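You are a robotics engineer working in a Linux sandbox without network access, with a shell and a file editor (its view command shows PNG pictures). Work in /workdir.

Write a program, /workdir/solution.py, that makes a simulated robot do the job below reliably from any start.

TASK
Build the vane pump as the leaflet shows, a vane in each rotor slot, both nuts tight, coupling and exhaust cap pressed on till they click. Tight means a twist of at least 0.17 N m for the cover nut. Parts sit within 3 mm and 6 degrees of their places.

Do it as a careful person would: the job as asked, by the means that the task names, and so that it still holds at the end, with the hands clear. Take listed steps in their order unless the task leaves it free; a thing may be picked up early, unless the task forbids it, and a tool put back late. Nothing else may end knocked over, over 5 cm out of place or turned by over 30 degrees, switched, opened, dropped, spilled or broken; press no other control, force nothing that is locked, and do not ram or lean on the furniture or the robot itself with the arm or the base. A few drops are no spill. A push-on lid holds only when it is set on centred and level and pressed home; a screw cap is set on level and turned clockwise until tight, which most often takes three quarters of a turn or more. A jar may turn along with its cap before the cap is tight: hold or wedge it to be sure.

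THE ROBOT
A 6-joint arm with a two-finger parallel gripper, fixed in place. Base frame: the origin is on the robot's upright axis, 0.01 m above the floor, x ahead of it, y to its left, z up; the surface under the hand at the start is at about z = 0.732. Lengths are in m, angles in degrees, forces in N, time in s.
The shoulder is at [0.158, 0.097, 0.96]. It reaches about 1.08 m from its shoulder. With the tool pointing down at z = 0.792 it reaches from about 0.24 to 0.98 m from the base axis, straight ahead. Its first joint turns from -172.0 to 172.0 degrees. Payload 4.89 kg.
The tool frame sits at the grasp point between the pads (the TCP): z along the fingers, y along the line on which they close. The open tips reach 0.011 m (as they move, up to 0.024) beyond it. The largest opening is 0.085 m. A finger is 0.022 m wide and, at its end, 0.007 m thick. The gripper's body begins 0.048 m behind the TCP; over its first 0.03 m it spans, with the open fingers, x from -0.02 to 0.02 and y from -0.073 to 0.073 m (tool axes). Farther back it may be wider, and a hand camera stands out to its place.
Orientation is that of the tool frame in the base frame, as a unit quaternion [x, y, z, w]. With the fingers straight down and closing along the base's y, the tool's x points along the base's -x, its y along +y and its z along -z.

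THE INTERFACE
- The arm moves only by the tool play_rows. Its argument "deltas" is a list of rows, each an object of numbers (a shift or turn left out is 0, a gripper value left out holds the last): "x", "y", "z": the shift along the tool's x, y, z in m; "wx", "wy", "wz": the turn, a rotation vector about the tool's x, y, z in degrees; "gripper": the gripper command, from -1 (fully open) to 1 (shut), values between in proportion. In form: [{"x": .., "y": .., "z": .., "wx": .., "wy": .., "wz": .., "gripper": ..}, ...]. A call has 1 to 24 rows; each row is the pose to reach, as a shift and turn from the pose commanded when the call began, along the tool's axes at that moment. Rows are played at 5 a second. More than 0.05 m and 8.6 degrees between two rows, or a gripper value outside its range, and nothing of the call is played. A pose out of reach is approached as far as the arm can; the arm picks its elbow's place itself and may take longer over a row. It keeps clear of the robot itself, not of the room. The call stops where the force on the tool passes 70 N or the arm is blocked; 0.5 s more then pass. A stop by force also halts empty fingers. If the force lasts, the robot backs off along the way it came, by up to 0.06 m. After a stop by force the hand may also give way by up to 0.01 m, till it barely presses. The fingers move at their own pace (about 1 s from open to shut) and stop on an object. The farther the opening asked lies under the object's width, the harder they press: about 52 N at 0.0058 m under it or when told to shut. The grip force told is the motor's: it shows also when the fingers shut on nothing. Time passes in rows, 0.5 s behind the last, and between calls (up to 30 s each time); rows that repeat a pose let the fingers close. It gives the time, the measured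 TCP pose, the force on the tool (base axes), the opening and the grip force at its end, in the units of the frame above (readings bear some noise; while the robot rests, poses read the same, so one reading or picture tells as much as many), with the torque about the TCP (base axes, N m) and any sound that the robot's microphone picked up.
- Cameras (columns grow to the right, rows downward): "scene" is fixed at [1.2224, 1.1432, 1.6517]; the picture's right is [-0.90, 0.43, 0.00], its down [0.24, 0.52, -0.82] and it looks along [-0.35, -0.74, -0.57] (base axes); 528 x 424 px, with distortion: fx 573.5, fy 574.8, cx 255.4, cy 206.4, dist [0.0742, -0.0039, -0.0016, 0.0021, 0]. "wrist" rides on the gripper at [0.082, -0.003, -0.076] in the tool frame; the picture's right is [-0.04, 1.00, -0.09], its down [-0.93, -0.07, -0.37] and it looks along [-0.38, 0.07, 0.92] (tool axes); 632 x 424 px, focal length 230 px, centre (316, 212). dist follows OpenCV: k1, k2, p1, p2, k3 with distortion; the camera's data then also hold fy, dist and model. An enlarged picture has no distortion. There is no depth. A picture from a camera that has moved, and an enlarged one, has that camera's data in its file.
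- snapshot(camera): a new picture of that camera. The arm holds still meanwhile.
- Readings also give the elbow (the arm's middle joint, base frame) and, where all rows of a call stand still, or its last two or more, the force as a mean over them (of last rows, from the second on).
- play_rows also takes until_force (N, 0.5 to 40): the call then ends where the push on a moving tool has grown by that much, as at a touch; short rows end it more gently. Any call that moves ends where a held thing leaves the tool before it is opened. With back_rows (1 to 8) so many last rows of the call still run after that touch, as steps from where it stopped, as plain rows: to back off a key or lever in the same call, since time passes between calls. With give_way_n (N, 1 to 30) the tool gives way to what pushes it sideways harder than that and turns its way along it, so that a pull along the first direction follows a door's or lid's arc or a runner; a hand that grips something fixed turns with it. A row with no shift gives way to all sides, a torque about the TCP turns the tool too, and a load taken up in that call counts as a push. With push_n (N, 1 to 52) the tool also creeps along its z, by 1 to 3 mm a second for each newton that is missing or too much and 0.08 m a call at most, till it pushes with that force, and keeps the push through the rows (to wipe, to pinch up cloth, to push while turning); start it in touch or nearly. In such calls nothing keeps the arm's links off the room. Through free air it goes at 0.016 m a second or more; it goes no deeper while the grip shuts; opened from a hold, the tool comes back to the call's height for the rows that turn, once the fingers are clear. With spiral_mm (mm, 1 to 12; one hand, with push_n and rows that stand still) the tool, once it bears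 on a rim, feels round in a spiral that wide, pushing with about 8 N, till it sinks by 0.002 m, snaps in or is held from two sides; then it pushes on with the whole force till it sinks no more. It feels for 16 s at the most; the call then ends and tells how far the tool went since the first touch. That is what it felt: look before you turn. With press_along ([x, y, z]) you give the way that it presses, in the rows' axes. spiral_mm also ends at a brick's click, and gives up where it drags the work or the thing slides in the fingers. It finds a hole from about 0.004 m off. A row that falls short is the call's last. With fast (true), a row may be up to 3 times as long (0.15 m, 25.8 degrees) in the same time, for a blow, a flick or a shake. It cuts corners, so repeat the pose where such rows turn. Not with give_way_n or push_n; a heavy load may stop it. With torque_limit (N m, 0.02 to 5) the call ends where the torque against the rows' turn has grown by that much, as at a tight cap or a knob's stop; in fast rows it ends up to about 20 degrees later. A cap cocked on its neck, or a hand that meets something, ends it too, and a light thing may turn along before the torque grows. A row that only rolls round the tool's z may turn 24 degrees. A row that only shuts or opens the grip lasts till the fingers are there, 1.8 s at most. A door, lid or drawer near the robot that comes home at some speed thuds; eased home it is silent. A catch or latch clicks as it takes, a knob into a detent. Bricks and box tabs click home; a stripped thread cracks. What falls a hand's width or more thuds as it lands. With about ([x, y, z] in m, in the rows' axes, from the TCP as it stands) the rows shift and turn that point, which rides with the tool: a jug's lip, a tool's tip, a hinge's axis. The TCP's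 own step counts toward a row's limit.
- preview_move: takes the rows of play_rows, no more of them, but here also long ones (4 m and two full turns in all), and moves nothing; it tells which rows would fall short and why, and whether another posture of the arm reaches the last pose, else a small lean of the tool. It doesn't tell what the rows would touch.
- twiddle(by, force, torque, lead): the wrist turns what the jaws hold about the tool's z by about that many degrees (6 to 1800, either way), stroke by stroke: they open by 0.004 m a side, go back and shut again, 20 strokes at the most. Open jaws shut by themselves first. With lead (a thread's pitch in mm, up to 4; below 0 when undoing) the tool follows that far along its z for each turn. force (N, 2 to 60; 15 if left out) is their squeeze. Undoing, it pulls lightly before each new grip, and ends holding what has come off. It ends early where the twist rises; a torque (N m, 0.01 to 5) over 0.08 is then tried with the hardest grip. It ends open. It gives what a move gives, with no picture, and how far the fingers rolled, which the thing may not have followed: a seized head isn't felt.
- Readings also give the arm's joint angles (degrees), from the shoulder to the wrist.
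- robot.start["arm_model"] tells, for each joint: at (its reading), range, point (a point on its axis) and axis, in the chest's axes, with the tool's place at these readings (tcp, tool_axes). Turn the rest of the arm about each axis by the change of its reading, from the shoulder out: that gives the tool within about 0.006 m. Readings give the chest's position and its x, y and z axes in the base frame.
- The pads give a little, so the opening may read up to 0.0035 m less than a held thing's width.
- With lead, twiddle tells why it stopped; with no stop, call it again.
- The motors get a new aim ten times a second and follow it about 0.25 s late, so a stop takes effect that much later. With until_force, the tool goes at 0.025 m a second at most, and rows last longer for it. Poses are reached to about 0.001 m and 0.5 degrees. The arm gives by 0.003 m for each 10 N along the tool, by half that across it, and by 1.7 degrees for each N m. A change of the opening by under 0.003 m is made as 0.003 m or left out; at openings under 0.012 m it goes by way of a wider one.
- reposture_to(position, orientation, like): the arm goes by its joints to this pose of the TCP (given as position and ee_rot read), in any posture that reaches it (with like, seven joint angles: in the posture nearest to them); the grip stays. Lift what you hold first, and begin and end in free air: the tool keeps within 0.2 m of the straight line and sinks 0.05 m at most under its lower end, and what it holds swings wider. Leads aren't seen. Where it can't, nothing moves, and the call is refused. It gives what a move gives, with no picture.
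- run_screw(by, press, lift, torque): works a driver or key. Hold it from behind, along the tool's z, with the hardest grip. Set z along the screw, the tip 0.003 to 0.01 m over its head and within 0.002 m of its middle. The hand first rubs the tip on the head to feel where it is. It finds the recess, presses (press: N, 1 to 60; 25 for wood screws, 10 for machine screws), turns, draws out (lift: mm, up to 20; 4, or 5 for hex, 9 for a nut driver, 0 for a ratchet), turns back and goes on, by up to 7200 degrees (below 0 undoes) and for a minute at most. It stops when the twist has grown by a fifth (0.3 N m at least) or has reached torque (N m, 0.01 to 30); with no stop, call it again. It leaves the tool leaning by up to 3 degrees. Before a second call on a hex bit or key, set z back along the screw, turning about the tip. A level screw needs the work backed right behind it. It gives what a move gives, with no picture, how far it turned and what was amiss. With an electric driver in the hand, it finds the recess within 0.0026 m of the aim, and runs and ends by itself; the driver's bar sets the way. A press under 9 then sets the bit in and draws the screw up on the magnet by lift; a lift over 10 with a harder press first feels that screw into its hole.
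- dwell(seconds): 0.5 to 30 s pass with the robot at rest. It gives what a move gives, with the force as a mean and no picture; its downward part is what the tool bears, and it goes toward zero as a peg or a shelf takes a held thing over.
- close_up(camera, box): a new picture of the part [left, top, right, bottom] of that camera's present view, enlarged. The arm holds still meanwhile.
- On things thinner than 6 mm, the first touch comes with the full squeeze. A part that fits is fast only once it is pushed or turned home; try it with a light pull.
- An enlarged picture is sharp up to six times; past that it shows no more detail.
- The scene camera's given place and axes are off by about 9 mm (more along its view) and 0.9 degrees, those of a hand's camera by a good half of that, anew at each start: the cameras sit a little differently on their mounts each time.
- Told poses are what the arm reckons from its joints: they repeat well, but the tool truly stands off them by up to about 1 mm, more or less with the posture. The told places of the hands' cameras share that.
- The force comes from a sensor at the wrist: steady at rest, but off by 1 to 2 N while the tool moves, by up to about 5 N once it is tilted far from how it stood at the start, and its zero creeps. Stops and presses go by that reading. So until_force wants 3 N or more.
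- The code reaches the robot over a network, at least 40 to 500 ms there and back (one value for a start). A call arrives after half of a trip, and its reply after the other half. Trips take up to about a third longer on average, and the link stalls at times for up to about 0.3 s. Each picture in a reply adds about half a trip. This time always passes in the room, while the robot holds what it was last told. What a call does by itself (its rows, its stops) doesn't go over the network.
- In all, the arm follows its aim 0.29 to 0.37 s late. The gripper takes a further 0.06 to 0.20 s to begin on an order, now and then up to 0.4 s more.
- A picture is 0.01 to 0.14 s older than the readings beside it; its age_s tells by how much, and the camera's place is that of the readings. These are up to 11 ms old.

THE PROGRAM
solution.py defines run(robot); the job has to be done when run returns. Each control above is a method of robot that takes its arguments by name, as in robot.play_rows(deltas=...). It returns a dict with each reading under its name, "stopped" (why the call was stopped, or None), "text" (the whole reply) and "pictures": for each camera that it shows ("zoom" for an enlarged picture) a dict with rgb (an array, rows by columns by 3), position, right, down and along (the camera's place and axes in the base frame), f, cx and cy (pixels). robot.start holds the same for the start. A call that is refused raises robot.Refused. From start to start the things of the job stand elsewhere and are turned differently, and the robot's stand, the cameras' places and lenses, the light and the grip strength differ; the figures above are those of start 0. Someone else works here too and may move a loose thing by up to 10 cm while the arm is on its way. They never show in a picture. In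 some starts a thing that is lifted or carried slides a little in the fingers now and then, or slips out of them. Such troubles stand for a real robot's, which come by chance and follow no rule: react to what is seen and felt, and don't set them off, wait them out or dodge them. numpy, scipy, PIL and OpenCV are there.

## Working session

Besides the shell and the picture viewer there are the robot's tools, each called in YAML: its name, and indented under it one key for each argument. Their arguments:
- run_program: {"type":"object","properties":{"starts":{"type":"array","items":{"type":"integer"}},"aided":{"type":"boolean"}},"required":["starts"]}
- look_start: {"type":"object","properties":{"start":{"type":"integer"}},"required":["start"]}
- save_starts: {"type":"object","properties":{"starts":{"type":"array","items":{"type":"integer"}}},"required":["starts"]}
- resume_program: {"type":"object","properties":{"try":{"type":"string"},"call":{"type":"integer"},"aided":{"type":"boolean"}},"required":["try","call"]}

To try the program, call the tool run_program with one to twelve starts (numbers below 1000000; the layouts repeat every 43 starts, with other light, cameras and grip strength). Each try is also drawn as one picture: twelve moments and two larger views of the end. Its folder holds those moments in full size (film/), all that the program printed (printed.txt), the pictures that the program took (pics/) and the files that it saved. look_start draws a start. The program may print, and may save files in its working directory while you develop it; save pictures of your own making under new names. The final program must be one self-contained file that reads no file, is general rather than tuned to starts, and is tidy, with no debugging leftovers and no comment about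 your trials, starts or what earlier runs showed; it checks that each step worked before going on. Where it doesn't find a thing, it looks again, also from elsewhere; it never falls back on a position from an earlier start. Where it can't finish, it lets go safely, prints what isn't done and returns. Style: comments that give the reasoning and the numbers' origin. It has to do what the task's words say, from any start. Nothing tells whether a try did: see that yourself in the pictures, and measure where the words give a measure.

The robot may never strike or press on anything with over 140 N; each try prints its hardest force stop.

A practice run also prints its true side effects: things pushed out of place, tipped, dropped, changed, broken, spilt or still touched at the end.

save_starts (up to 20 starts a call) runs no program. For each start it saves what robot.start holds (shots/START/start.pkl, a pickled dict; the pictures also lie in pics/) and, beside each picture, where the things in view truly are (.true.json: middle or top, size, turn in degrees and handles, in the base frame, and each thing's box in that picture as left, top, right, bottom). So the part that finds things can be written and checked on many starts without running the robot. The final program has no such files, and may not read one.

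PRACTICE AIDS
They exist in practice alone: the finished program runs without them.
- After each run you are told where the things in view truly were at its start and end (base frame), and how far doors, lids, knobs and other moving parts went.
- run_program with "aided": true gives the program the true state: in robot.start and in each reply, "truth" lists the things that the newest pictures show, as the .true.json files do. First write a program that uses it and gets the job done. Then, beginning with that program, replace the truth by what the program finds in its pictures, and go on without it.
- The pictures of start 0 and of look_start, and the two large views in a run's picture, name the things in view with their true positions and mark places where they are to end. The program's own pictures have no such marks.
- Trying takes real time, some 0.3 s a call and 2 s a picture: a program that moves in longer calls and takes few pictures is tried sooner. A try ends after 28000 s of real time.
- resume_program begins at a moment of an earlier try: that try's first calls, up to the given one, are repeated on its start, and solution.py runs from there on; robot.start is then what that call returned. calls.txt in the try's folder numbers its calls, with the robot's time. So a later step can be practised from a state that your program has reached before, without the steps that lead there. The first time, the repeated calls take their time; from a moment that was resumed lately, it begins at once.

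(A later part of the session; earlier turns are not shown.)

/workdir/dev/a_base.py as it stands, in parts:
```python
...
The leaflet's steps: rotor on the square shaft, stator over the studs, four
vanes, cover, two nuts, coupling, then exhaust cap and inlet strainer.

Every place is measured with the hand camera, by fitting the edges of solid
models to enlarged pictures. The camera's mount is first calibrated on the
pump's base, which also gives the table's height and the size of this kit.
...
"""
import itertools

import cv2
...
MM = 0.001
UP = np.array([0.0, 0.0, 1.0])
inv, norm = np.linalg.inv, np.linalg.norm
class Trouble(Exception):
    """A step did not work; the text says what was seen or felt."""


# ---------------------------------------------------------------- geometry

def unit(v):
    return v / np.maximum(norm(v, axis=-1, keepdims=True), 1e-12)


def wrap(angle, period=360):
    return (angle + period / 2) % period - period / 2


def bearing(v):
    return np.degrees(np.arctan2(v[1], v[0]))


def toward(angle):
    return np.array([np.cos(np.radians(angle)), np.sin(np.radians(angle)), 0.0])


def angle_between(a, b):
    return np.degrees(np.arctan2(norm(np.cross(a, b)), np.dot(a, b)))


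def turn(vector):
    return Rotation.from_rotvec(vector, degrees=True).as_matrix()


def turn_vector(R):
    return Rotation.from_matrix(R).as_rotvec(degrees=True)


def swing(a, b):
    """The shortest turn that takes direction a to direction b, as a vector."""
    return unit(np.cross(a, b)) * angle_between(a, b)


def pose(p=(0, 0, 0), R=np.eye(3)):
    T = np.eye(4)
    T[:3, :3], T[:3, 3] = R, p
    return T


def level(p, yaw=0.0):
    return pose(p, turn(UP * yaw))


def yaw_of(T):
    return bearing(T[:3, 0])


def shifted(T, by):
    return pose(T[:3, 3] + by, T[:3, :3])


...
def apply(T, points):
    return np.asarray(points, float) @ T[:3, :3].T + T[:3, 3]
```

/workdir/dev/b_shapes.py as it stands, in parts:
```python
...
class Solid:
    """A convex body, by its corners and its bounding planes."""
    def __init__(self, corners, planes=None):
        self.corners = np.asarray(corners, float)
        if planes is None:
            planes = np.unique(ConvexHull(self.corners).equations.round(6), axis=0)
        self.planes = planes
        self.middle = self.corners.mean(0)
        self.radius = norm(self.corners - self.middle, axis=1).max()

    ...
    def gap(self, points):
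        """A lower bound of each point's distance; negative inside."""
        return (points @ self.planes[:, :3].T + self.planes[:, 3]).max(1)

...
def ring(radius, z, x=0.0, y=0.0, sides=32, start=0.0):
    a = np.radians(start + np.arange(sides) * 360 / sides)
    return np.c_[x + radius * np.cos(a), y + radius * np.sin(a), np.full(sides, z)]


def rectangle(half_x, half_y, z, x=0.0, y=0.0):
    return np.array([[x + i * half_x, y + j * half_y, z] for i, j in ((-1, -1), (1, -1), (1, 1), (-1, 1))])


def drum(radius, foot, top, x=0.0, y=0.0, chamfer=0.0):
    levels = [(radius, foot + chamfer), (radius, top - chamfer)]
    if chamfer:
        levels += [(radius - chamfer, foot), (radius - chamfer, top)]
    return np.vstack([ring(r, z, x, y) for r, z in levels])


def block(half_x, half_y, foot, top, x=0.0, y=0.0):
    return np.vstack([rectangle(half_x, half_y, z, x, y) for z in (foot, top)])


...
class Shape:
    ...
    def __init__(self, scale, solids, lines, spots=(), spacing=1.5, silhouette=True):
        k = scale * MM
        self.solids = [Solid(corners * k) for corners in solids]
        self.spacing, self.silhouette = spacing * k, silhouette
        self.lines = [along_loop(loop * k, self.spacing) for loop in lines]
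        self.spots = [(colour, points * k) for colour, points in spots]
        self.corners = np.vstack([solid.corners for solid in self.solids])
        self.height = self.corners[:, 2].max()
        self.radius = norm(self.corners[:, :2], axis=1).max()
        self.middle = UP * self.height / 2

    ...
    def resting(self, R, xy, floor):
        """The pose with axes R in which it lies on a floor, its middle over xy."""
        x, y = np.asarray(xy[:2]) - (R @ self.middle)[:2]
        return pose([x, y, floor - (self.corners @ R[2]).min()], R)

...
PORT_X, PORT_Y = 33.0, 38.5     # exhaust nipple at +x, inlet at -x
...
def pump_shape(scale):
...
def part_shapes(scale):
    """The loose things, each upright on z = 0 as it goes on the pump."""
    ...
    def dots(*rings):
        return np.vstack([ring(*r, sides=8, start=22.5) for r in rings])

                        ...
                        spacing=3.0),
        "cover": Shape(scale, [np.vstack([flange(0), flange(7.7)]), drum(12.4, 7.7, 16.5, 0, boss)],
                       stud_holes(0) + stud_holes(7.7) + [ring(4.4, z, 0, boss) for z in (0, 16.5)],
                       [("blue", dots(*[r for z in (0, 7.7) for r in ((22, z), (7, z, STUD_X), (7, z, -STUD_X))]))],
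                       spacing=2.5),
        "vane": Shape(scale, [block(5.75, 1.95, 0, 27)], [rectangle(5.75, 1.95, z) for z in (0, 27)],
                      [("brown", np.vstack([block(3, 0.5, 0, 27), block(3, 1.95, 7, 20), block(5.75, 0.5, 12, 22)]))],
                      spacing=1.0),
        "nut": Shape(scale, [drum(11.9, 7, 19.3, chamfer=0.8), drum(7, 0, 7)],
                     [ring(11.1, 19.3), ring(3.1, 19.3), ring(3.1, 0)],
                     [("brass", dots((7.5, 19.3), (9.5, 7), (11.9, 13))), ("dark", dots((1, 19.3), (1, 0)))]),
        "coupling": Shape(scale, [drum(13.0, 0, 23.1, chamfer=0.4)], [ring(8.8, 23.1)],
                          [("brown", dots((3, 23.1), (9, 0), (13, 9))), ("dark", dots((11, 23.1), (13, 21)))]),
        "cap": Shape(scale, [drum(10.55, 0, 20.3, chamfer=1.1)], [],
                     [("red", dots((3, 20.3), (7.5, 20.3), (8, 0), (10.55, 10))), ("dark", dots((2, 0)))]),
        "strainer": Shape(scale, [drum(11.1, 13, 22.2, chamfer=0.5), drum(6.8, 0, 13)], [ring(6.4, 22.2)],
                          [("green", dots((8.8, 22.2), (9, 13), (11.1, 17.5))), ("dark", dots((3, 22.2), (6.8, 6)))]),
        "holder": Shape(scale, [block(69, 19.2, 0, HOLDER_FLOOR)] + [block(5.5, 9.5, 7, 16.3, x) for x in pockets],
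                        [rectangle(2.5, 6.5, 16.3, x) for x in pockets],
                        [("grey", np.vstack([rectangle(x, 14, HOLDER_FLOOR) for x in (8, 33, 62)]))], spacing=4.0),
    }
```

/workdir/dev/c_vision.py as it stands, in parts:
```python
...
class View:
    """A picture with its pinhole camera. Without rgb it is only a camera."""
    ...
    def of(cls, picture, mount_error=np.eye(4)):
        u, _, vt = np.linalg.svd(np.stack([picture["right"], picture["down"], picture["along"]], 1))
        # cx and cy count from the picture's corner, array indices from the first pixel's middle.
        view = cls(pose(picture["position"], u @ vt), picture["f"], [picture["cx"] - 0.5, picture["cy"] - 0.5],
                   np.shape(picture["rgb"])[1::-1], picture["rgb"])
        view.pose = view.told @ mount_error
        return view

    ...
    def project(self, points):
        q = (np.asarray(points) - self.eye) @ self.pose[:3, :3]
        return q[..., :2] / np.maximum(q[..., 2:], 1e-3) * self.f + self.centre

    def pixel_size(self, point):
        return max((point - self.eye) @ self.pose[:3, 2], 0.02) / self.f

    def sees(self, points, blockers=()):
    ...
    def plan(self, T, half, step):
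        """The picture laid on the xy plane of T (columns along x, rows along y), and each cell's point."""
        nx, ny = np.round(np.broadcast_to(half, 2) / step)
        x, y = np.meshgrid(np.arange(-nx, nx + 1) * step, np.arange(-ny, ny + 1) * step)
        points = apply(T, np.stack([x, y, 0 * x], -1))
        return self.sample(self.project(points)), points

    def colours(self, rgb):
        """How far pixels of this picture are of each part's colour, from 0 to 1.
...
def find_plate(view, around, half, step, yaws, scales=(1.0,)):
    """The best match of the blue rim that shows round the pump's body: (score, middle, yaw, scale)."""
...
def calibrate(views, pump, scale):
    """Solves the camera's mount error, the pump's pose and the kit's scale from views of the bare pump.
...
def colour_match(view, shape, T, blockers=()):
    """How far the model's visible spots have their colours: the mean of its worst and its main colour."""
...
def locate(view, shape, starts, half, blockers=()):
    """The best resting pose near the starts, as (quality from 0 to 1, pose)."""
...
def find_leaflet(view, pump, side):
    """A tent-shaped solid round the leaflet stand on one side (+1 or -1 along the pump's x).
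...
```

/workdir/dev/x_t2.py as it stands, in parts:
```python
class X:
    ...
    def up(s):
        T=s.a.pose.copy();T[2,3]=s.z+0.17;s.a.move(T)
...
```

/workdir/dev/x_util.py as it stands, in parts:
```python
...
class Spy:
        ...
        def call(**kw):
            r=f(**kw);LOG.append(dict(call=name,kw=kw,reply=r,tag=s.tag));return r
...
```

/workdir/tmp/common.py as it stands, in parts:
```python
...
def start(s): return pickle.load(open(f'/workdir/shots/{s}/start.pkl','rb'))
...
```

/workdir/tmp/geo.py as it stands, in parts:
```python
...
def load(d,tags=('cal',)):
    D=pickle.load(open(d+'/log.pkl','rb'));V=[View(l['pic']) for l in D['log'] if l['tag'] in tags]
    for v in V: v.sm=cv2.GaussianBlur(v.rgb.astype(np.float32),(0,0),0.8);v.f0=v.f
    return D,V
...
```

View /workdir/tmp/m.png

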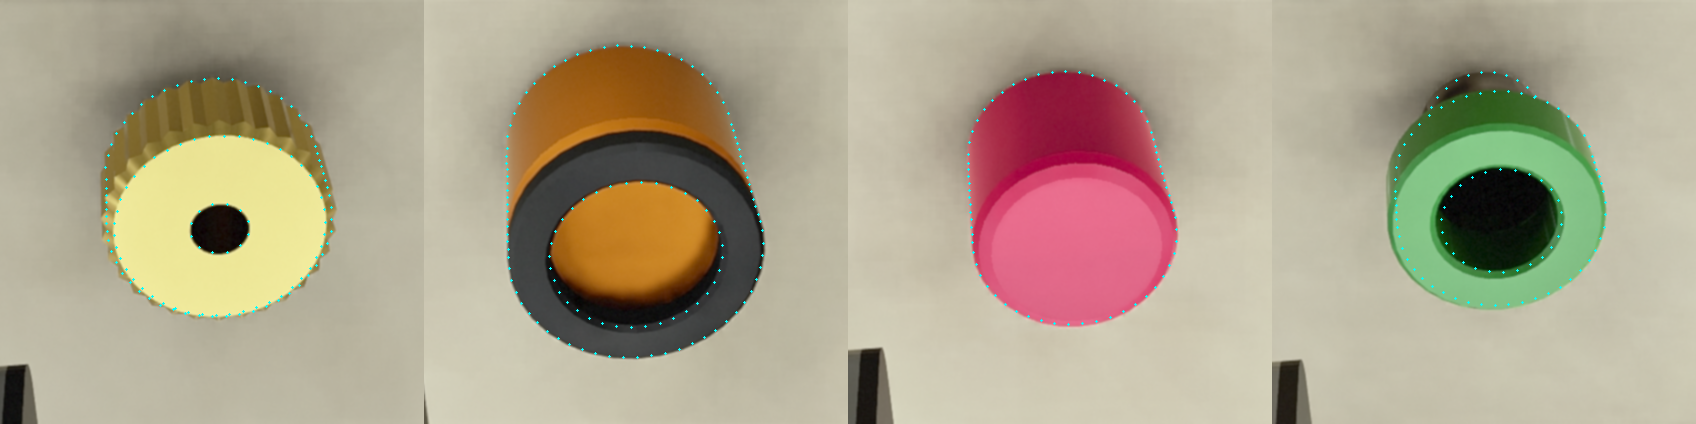

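```bash
cd /workdir && python - <<'EOF'
s=open('dev/a_base.py').read()
s=s.replace("import itertools\n","import functools\nimport itertools\nfrom collections import namedtuple\n")
s=s.replace('''was seen or felt."""
''','''was seen or felt."""


class Lost(Trouble):
    """A part is no longer where it was: moved away, knocked over or dropped."""

    def __init__(self, text, place):
        super().__init__(text)
        self.place = place
''')
open('dev/a_base.py','w').write(s)
s=open('dev/b_shapes.py').read()
s=s.replace("[drum(11.1, 13, 22.2, chamfer=0.5), drum(6.8, 0, 13)], [ring(6.4, 22.2)]","[drum(11.5, 13.2, 22, chamfer=0.6), drum(7.1, 0, 13.2)], [ring(6.8, 21.5)]")
s=s.replace("drum(11.9, 7, 19.3, chamfer=0.8)","drum(12.1, 7, 19.3, chamfer=0.9)").replace("(11.9, 13)","(12.1, 13)").replace("(8.8, 22.2), (9, 13), (11.1, 17.5)","(9, 22), (9, 13.2), (11.5, 17.5)").replace("dots((3, 22.2), (6.8, 6))","dots((3, 22), (7.1, 6))").replace("[ring(8.8, 23.1)]","[ring(8.85, 22.6)]")
open('dev/b_shapes.py','w').write(s)
EOF
cat > dev/d_arm.py <<'EOF'
# --------------------------------------------------------------------- arm

SHOULDER = np.array([0.06, 0.0, 0.96])      # where the first two axes meet; link lengths from arm_model
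UPPER_ARM, FOREARM = 0.425, 0.392
LONGEST_STRETCH = UPPER_ARM + FOREARM - 0.008
FULL_OPENING = 0.085


def tool_axes(heading, lean=(0, 0, 0)):
    """Fingers down with the camera's side toward the heading, then leaned by a turn vector."""
    return turn(lean) @ turn(UP * heading) @ np.diag([1.0, -1.0, -1.0])


def heading_and_lean(T):
    lean = swing(-UP, T[:3, 2])
    return bearing(turn(-lean) @ T[:3, 0]), lean


class Posture:
    """The arm's elbow-up inverse kinematics for a tool pose."""

    def __init__(self, T):
        wrist = T[:3, 3] - 0.242 * T[:3, 2] - SHOULDER
        self.pan = bearing(wrist) - np.degrees(np.arcsin(min(1.0, 0.1333 / norm(wrist[:2]))))
        left = toward(self.pan + 90)
        outward = unit(np.cross(T[:3, 2], left))
        end = wrist - 0.0997 * outward - 0.1333 * left
        self.roll = bearing([-outward @ T[:3, 0], outward @ T[:3, 1]])
        self.stretch = norm(end)
        along = (self.stretch ** 2 + UPPER_ARM ** 2 - FOREARM ** 2) / (2 * self.stretch)
        elbow = unit(end) * along + np.cross(unit(end), left) * np.sqrt(max(UPPER_ARM ** 2 - along ** 2, 0))
        self.links = SHOULDER + np.vstack([np.linspace(wrist, end + 0.1333 * left, 3),
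                                           end + 0.07 * left, np.linspace(end, elbow, 8)])
        # The last joint stops at 175 degrees, and the robot's body stands behind the shoulder.
        self.possible = self.stretch <= LONGEST_STRETCH and abs(self.roll) < 171 and elbow @ toward(self.pan) > -0.07


def within_reach(T):
    """The pose, drawn toward the robot as far as it takes."""
    while Posture(T).stretch > LONGEST_STRETCH:
        T = shifted(T, -0.005 * toward(bearing(T[:3, 3] - SHOULDER)))
    return T


def tip_reach(opening):
    """How far the fingertips lie beyond the TCP: they swing on 57 mm links, from 11 to 24 mm."""
    return np.sqrt(0.057 ** 2 - (opening / 2 - 0.006) ** 2) - 0.0327


class Hand:
    """The gripper at one opening in mm, as boxes in the tool frame, measured in pictures of it."""

    def __init__(self, opening):
        tip = tip_reach(opening * MM) / MM
        # Corners, spacing of the test points, and the gap that they like to keep, in mm.
        boxes = [(block(half, thick / 2, tip - upper, tip - lower, 0, side * (opening + thick) / 2), spacing, gap)
                 for half, thick, lower, upper, spacing, gap in
                 ((11, 6.7, 0, 38, 2.5, 2.5), (7.5, 12.5, 5.5, 38, 2.5, 2.5), (14, 30, 38, 70, 5, 6))
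                 for side in (-1, 1)]
        boxes += [(block(19, 74, -90, -48), 12, 15), (block(36, 36, -290, -90), 18, 20),     # knuckles, body
                  (block(13, 20, -118, -80, -45), 10, 15), (block(35, 14, -115, -78, 66), 10, 15)]   # plug, camera
        skins = [self.skin(corners, spacing) for corners, spacing, _ in boxes]
        self.points = np.vstack(skins) * MM
        self.gaps = np.repeat([gap for *_, gap in boxes], [len(skin) for skin in skins]) * MM
        self.solids = [Solid(corners * MM) for corners, *_ in boxes[:7]]    # those that the camera sees

    @staticmethod
    def skin(corners, spacing):
        low, high = corners.min(0), corners.max(0)
        ticks = [np.linspace(a, b, int(np.ceil((b - a) / spacing)) + 1) for a, b in zip(low, high)]
        grid = np.stack(np.meshgrid(*ticks), -1).reshape(-1, 3)
        return grid[((grid == low) | (grid == high)).any(1)]

    @staticmethod
    @functools.lru_cache(maxsize=None)
    def in_half_mm(count):
        return Hand(count / 2)

    @staticmethod
    def at(opening):
        return Hand.in_half_mm(round(2 * opening / MM))


class Arm:
    """The robot's controls and latest readings, and the part in its fingers."""

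    def __init__(self, robot):
        self.robot, self.sounds = robot, []
        self.note(robot.start)
        self.lens = View.of(robot.start["pictures"]["wrist"])
        self.mount, self.mount_error = inv(self.pose) @ self.lens.told, np.eye(4)
        self.held = None        # a Thing, with its pose in the tool frame

    def note(self, reply):
        self.aim = self.pose = pose(reply["position"], Rotation.from_quat(reply["ee_rot"]).as_matrix())
        self.opening, self.moment = reply["grip_width"], np.array(reply["moment"])
        self.sounds += [line for line in reply["text"].splitlines() if line.startswith("heard")]
        return reply

    def play(self, poses, opening=None, **options):
        """Plays tool poses as rows. Returns whether a stop that was asked for ended the call."""
        rows = []
        for T in poses:
            step = inv(self.aim) @ T
            rows.append(dict(zip(("x", "y", "z", "wx", "wy", "wz"),
                                 np.r_[step[:3, 3], turn_vector(step[:3, :3])].round(6).tolist())))
            if opening is not None:
                rows[-1]["gripper"] = float(np.clip(1 - 2 * opening / FULL_OPENING, -1, 1))
        reply = self.note(self.robot.play_rows(deltas=rows, **options))
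        stopped = reply["stopped"] or ""
        if self.held and ("left the tool" in stopped or self.opening < 2 * MM):
            held, self.held = self.held, None
            raise Lost(f"the {held.kind} slipped out of the fingers", apply(self.pose, held.middle))
        if stopped and "as was asked" not in stopped:
            raise Trouble(stopped)
        # Rows count from the commanded pose. The arm scatters round that by 0.3 mm, so a
        # small miss corrects the estimate of it by a third only.
        miss = self.pose[:3, 3] - poses[-1][:3, 3]
        if not stopped and norm(miss) < 1.5 * MM:
            skew = turn_vector(self.pose[:3, :3] @ poses[-1][:3, :3].T)
            self.aim = pose(poses[-1][:3, 3] + miss / 3, turn(skew / 3) @ poses[-1][:3, :3])
        if "out of reach" in reply["text"] and norm(miss) > 3 * MM:
            raise Trouble("the arm fell short of a pose")
        return bool(stopped)

    @staticmethod
    def line(start, goal, step):
        """Poses along a straight line, turning the way round that the last joint's range allows."""
        (heading, lean), (last_heading, last_lean) = heading_and_lean(start), heading_and_lean(goal)
        a, b = Posture(start), Posture(goal)
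        by_joints = (b.pan - a.pan) - (b.roll - a.roll)
        spin = by_joints + wrap(last_heading - heading - by_joints)
        way = goal[:3, 3] - start[:3, 3]
        rows = int(max(norm(way) / step, (abs(spin) + norm(last_lean - lean)) / 8)) + 1
        return [pose(start[:3, 3] + way * t, tool_axes(heading + spin * t, lean + (last_lean - lean) * t))
                for t in [*np.arange(1, rows) / rows, 1 - 0.3 / rows, 1, 1]]    # eased out

    def move(self, goal, opening=None, step=0.035, **options):
        while True:
            poses = self.line(self.aim, goal, step)
            touched = self.play(poses[:24], opening, **options)
            if touched or len(poses) <= 24:
                return touched

    def feel(self, goal, force):
        """Goes slowly toward a pose. Returns whether it met that force on the way."""
        return self.move(goal, step=4 * MM, until_force=force)

    def settle(self, goal):
        """Comes down on a pose in short steps, which takes the sideways miss to about 0.3 mm."""
        for above in (3, 2, 1, 0):
            self.move(shifted(goal, UP * above * MM), step=0.01)
            if norm((self.pose - goal)[:2, 3]) < 0.3 * MM:
                break

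    def grip(self, opening):
        self.play([self.aim], opening)

    def camera(self, T):
        return View(T @ self.mount @ self.mount_error, self.lens.f, self.lens.centre, self.lens.size)

    def snapshot(self):
        return View.of(self.robot.snapshot(camera="wrist")["pictures"]["wrist"], self.mount_error)

    def close_up(self, points):
        """The largest enlargement, up to the sharp six times, that shows these points."""
        size = self.lens.size
        uv = np.clip(self.camera(self.pose).project(points), 0, size)
        half = np.clip((np.ptp(uv, axis=0) / size).max(), 1 / 6, 1) * size / 2
        middle = np.clip((uv.min(0) + uv.max(0)) / 2, half, size - half)
        box = np.round(np.r_[middle - half, middle + half]).astype(int).tolist()
        return View.of(self.robot.close_up(camera="wrist", box=box)["pictures"]["zoom"], self.mount_error)

    def solids(self, T=None):
        return [solid.at(self.pose if T is None else T) for solid in Hand.at(self.opening).solids]


EOF
cat > dev/e_bench.py <<'EOF'
# ------------------------------------------------------------------- bench

# What the kit holds: how many, the period of a thing's looks about its axis (0: round),
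# and the turns from upright in which it may lie after a fall.
SIDE, UPSIDE_DOWN = (90, 0, 0), (180, 0, 0)
Kind = namedtuple("Kind", "count period falls")
KINDS = {"cover": Kind(1, 360, [UPSIDE_DOWN]), "stator": Kind(1, 180, []), "holder": Kind(1, 180, []),
         "rotor": Kind(1, 90, [SIDE]), "strainer": Kind(1, 0, [SIDE, (72, 0, 0), UPSIDE_DOWN]),
         "nut": Kind(2, 0, [SIDE, UPSIDE_DOWN]), "coupling": Kind(1, 0, [SIDE, UPSIDE_DOWN]),
         "cap": Kind(1, 0, [SIDE, UPSIDE_DOWN]), "vane": Kind(4, 180, [SIDE, (0, 90, 0)])}
OVERVIEW = 0.44         # a camera this high keeps the hand above the leaflet stands


class Thing:
    def __init__(self, kind, shape, T, quality=1.0):
        self.kind, self.shape, self.quality = kind, shape, quality
        self.put(T)

    def put(self, T):
        self.pose, self.solids, self.middle = T, self.shape.at(T), apply(T, self.shape.middle)

    def covers(self, point):
        return any(solid.gap(point[None])[0] < 2 * MM for solid in self.solids)


def around(point, radius):
    """Points on a ball, to frame a picture with."""
    return point + np.vstack([np.roll(ring(radius, 0, sides=12), k, 1) for k in range(3)])


def blank(image, view, solids):
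    for solid in solids:
        hull = cv2.convexHull(np.clip(view.project(solid.corners), -9999, 9999).round().astype(np.int32))
        cv2.fillConvexPoly(image, hull, 0)
        cv2.polylines(image, [hull], True, 0, 3)


class Bench:
    """What stands on the table, as far as it has been seen, and the arm's ways among it."""

    def __init__(self, arm):
        self.arm = arm
        self.loose, self.fitted, self.leaflets = [], [], []
        self.base = self.shapes = self.scale = self.table = self.front = self.spots = None

    def solids(self, but=None):
        return self.leaflets + [solid for thing in [self.base] + self.fitted + self.loose if thing is not but
                                for solid in thing.solids]

    def supports(self):
        """The broad solids with a flat top that a thing can lie on."""
        return [solid for thing in [self.base] + self.fitted + self.of_kind("holder")
                for solid in thing.solids if solid.radius > 0.04]

    def floor_at(self, point):
        tops = [(solid, solid.corners[:, 2].max()) for solid in self.supports()]
        return max([top for solid, top in tops if solid.gap(np.array([[*point[:2], top - MM]]))[0] < 0],
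                   default=self.table)

    def of_kind(self, kind):
        return [thing for thing in self.loose if thing.kind == kind]

    def missing(self, kind):
        return KINDS[kind].count - sum(thing.kind == kind for thing in self.loose + self.fitted)

    # ---- moving

    def room(self, T, opening, but=None, margin=0.0, load=None):
        """The tightest gap round hand, arm and load, as a share of what each likes to keep (1 at most)."""
        posture, hand = Posture(T), Hand.at(opening)
        if not posture.possible:
            return -1.0
        extra = np.zeros((0, 3)) if load is None else apply(load.pose, load.shape.outline)
        points = np.vstack([apply(T, np.vstack([hand.points, extra])), posture.links])
        radii = np.r_[np.zeros(len(points) - len(posture.links)), np.full(len(posture.links), 0.06)]
        liked = np.maximum(np.r_[hand.gaps, np.zeros(len(extra)), np.full(len(posture.links), 0.02)], margin)
        # The table's height is known to 0.3 mm, so fingertips may come close to it.
        least = min(1.0, ((points[:, 2] - radii - self.table + 1.8 * MM) / liked).min())
        for solid in self.solids(but):
            near = np.flatnonzero(points[:, 2] - radii - liked < solid.top)
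            near = near[norm(points[near] - solid.middle, axis=1) < solid.radius + radii[near] + liked[near]]
            if len(near):
                least = min(least, ((solid.gap(points[near]) - radii[near]) / liked[near]).min())
            if least < 0:
                break
        return least

    def travel(self, goal, opening=None):
        """Goes up, across and down, as high as it takes to pass everything by 12 mm."""
        arm = self.arm
        widths = [arm.opening] if opening is None else [arm.opening, opening]
        for height in self.table + np.arange(0.06, 0.43, 0.03):
            a, b = (within_reach(shifted(T, UP * max(0.0, height - T[2, 3]))) for T in (arm.aim, goal))
            if all(self.room(T, width, margin=0.012, load=arm.held) >= 1
                   for T in [a] + arm.line(a, b, 0.015)[-2::-1] for width in widths):
                if norm((a - arm.aim)[:3, 3]) > MM:
                    arm.move(a)
                arm.move(b, opening)
                if norm((b - goal)[:3, 3]) > MM:
                    arm.move(goal)
                return
        raise Trouble("there is no clear way for the arm")

    def look_down(self, point, radius, height, heading=None):
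        """Brings the camera as nearly over a point as the arm's reach and the room allow."""
        arm, choices = self.arm, []
        rim = point + np.vstack([ring(radius, 0, sides=12), ring(radius / 3, 0, sides=6)])
        for spin, lean in itertools.product(range(-150, 181, 30), (0, 20, 40)):
            side = (self.front if heading is None else heading) + spin
            R = tool_axes(side, -lean * toward(bearing(point) + 90))
            # The fingers leave the view free from 17 degrees on one side to 35 on the other.
            T = within_reach(pose(point + height * (UP + 0.14 * toward(side)) - R @ arm.mount[:3, 3], R))
            camera = arm.camera(T)
            hidden = 1 - camera.sees(rim, arm.solids(T)).mean()
            choices.append((5 * hidden + angle_between(camera.eye - point, UP) / 20 + abs(spin) / 120 + lean / 40, T))
        for _, T in sorted(choices, key=lambda choice: choice[0]):
            if self.room(T, arm.opening, margin=0.012) >= 1:
                return self.travel(T)
        raise Trouble("the camera can't be brought over the place")

    # ---- finding

    def spot_pump(self, aim, direction):
        """Looks for the blue plate from high up. Returns its rough pose, or None."""
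        arm, height = self.arm, aim[2] + 0.4
        arm.move(within_reach(shifted(arm.aim, UP * (height - arm.aim[2, 3]))), FULL_OPENING)
        arm.move(pose(0.6 * toward(direction) + height * UP, tool_axes(direction + 180, -15 * toward(direction + 90))))
        _, middle, yaw, _ = find_plate(arm.snapshot(), aim, 0.5, 4 * MM, range(0, 180, 6))
        R = tool_axes(bearing(middle) + 180)
        over = within_reach(pose(middle + OVERVIEW * UP - R @ arm.mount[:3, 3], R))
        if not Posture(over).possible:
            return None
        arm.move(over)
        view = arm.close_up(middle + ring(0.13, 0))
        yaws = [yaw + quarter + fine for quarter in (0, 90) for fine in np.arange(-7.5, 8, 1.5)]
        score, middle, yaw, _ = find_plate(view, middle, 0.14, MM, yaws, (0.95, 0.975, 1, 1.025, 1.05))
        if score < 0.2:
            return None
        # The plate looks the same both ways round; the brass nipple tells which.
        nipple = pose(np.array([PORT_X, PORT_Y, 48]) * MM)
        return max((level(middle, yaw), level(middle, yaw + 180)),
                   key=lambda T: view.colours(view.plan(T @ nipple, 8 * MM, MM)[0])["brass"].mean())

    def find_pump(self):
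        """Finds the pump's base, and calibrates the hand camera on it."""
        arm, scene = self.arm, self.arm.robot.start["pictures"]["scene"]
        # The fixed camera is aimed at the work. The task's rough table height serves as a first guess.
        eye, along = np.array(scene["position"]), np.array(scene["along"])
        aim = eye + along * (0.74 - eye[2]) / along[2]
        for aside in (0, 25, -25, 50, -50):
            rough = self.spot_pump(aim, bearing(aim) + aside)
            if rough is None:
                continue
            views = []
            # Turns, heights and leans all differ, so that each of the mount's six errors shows.
            for spin, height, lean in ((0, 0.16, (0, 0)), (-80, 0.16, (0, 0)), (-80, 0.06, (0, 0)), (0, 0.06, (0, 0)),
                                       (80, 0.06, (0, 0)), (80, 0.16, (0, 0)), (0, 0.09, (-20, 0)),
                                       (0, 0.09, (0, 20)), (0, 0.09, (0, -20)), (0, 0.09, (20, 0))):
                R = tool_axes(yaw_of(rough) - 90 + spin, rough[:3, :2] @ lean)
                T = within_reach(pose(apply(rough, [0, -0.03, 0.08]) - R[:, 2] * height, R))
                if Posture(T).possible:
                    arm.move(T)
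                    views.append(arm.close_up(apply(rough, np.vstack([block(86, 78, 0, 15), [0, -20, 105]]) * MM)))
            error, T, scale, share = calibrate(views, rough, 1.0)
            if share > 0.5:
                arm.mount_error, self.scale, self.shapes = error, scale, part_shapes(scale)
                self.base, self.table, self.front = Thing("base", pump_shape(scale), T), T[2, 3], yaw_of(T) - 90
                return
        raise Trouble("the pump's base was not found")

    def survey(self):
        """Looks over the whole work area: the leaflet stands, the parts and the free table between them."""
        for side in (-1, 0, 1):
            point = apply(self.base.pose, [0.3 * side - 0.03, -0.05, 0])
            self.look_down(point, 0.17, OVERVIEW)
            leaflet = find_leaflet(self.arm.snapshot(), self.base.pose, side) if side else None
            self.leaflets += [leaflet] if leaflet else []
            self.scan(point, 0.2)
        # What lies between things that stand on the table is table too.
        stood = np.vstack([apply(thing.pose, thing.shape.corners) for thing in self.loose + [self.base]])
        sides = ConvexHull(stood[:, :2]).equations
        ticks = np.arange(-0.5, 0.5, 0.02)
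        grid = apply(self.base.pose, list(itertools.product(ticks, ticks, [3 * MM])))
        self.spots = grid[(grid[:, :2] @ sides[:, :2].T + sides[:, 2]).max(1) < -0.02]

    def search(self, kind, near=None):
        """Looks for a part: first where it was lost, then over the table, then again from other sides."""
        places = [] if near is None else [(np.r_[near[:2], self.table], 0.15, 0.34, None)]
        places += [(apply(self.base.pose, [x, y, 0]), 0.2, OVERVIEW, self.front + spin)
                   for y, spin, xs in ((-0.05, 0, (0.3, 0, -0.35)), (0.08, 90, (-0.45, -0.15, 0.1, 0.38)),
                                       (-0.17, -90, (0.38, 0.1, -0.15, -0.45))) for x in xs]
        known = len(self.of_kind(kind))
        for point, radius, height, heading in places:
            self.look_down(point, 0.8 * radius, height, heading)
            self.scan(point, radius)
            if len(self.of_kind(kind)) > known:
                return True
        return False

    def scan(self, point, radius):
        """Brings the list of loose things up to date round a point that the camera is over."""
        view = self.arm.close_up(point + rectangle(radius, radius, 0) @ self.base.pose[:3, :3].T)
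        cover = self.arm.solids() + self.leaflets
        for thing in list(self.loose):
            if (view.sees(around(thing.middle, 0.01), cover + self.base.solids).all()
                    and colour_match(view, thing.shape, thing.pose, self.solids(thing)) < 0.15):
                self.loose.remove(thing)
        maps = view.colours(view.image)
        for kind in KINDS:
            shape, colour = self.shapes[kind], self.shapes[kind].spots[0][0]
            alike = {"blue": self.base.solids, "grey": self.base.solids, "brass": self.base.solids[7:9]}
            blobs = maps[colour].astype(np.float32)
            blank(blobs, view, cover + alike.get(colour, []))
            size = int(1.8 * shape.radius / view.pixel_size(point)) | 1
            for _ in range(KINDS[kind].count + 3):
                if self.missing(kind) <= 0 and all(thing.quality > 0.6 for thing in self.of_kind(kind)):
                    break
                blank(blobs, view, [solid for thing in self.loose + self.fitted for solid in thing.solids
                                    if thing.kind == kind or thing.quality > 0.6
                                    and (solid.radius < 0.04 and thing.kind != "holder" or colour == "grey")])
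                # A patch of the part's colour and size stands out from what is round it.
                peaks = cv2.blur(blobs, (size, size)) - cv2.blur(blobs, (2 * size + 1, 2 * size + 1)) * 1.5
                row, column = np.unravel_index(peaks.argmax(), peaks.shape)
                if peaks[row, column] < 0.06:
                    break
                if not self.admit(self.examine(kind, view.eye, view.ray([column, row]))):
                    cv2.circle(blobs, (int(column), int(row)), int(0.6 * size), 0, -1)

    def examine(self, kind, eye, ray):
        """Enlarges what lies along a sight line, and fits a part there in each way that it can rest."""
        shape, (_, period, falls) = self.shapes[kind], KINDS[kind]
        step = np.degrees(min(0.25, 3.5 * MM / shape.radius))
        upright = [turn(UP * yaw) for yaw in np.arange(0, max(period, 1), step)]
        fallen = [[turn(UP * yaw) @ turn(fall) for yaw in np.arange(0, 360 if period or fall != UPSIDE_DOWN else 1, step)]
                  for fall in falls]
        half, best = 5 * MM + shape.radius / 2, None
        for floor in {self.table} | {solid.top for solid in self.supports()}:
            point = eye + ray * (floor + shape.height / 2 - eye[2]) / ray[2]
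            if floor not in [self.floor_at(p) for p in point + ring(8 * MM, 0, sides=4)]:
                continue
            view = self.arm.close_up(around(point, half + max(shape.radius, shape.height)))
            blockers = self.arm.solids() + self.solids()
            for axes in [upright] + fallen:
                starts = [shape.resting(R, point, floor) for R in axes]
                quality, T = locate(view, shape, starts, half, [b for b in blockers if b.gap(point[None])[0] > 0])
                # Parts are laid out upright, so a fallen one has to fit clearly better.
                thing = Thing(kind, shape, T, quality * (1 if axes is upright else 0.85))
                if self.floor_at(thing.middle) == floor and (best is None or thing.quality > best.quality):
                    best = thing
        return best

    def admit(self, thing):
        """Lists a find, unless better ones explain the same place or make up the kit's count."""
        if thing is None or thing.quality < 0.3:
            return False
        rivals = [other for other in self.loose + self.fitted
                  if (other.covers(thing.middle) or thing.covers(other.middle))
                  and (other.kind == thing.kind or not set(other.solids + thing.solids) & set(self.supports()))]
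        if self.missing(thing.kind) <= 0 and not any(other.kind == thing.kind for other in rivals):
            rivals.append(min(self.of_kind(thing.kind), key=lambda other: other.quality))
        if any(other.quality >= thing.quality for other in rivals):
            return False
        self.loose = [other for other in self.loose if other not in rivals] + [thing]
        return True

    def measure(self, thing):
        """Measures a part and its neighbours anew from close by, just before the fingers go round it."""
        near = [other for other in self.loose if norm(other.middle - thing.middle) < 0.03 and other.kind != "holder"]
        view = self.arm.close_up(np.vstack([around(other.middle, 6 * MM + max(other.shape.radius, 0.014))
                                            for other in near]))
        for other in near:
            quality, T = locate(view, other.shape, [other.pose], 5 * MM, self.arm.solids() + self.solids(other))
            if quality > 0.25:
                other.put(T)
            elif other is thing:
                self.loose.remove(thing)
                raise Lost(f"the {thing.kind} is not where it was seen", thing.middle)


EOF
python - <<'EOF'
s=open('/workdir/dev/b_shapes.py').read()
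s=s.replace("""        self.middle = self.corners.mean(0)
        self.radius = norm(self.corners - self.middle""","""        self.middle, self.top = self.corners.mean(0), self.corners[:, 2].max()
        self.radius = norm(self.corners - self.middle""")
s=s.replace("""        self.height = self.corners[:, 2].max()
""","""        self.outline = np.vstack([self.corners] + [points for points, _ in self.lines])
        self.height = self.corners[:, 2].max()
""")
open('/workdir/dev/b_shapes.py','w').write(s)
s=open('/workdir/dev/c_vision.py').read()
s=s.replace("""    def pixel_size(self, point):""","""    def ray(self, pixel):
        return self.pose[:3, :3] @ np.r_[(pixel - self.centre) / self.f, 1]

    def pixel_size(self, point):""")
open('/workdir/dev/c_vision.py','w').write(s)
s=open('/workdir/dev/e_bench.py').read()
s=s.replace("""        tops = [(solid, solid.corners[:, 2].max()) for solid in self.supports()]
        return max([top for solid, top in tops if solid.gap(np.array([[*point[:2], top - MM]]))[0] < 0],
                   default=self.table)""","""        return max([solid.top for solid in self.supports() if solid.gap(np.array([[*point[:2], solid.top - MM]])) < 0],
                   default=self.table)""")
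open('/workdir/dev/e_bench.py','w').write(s)
EOF
```

```text
(no output)
```

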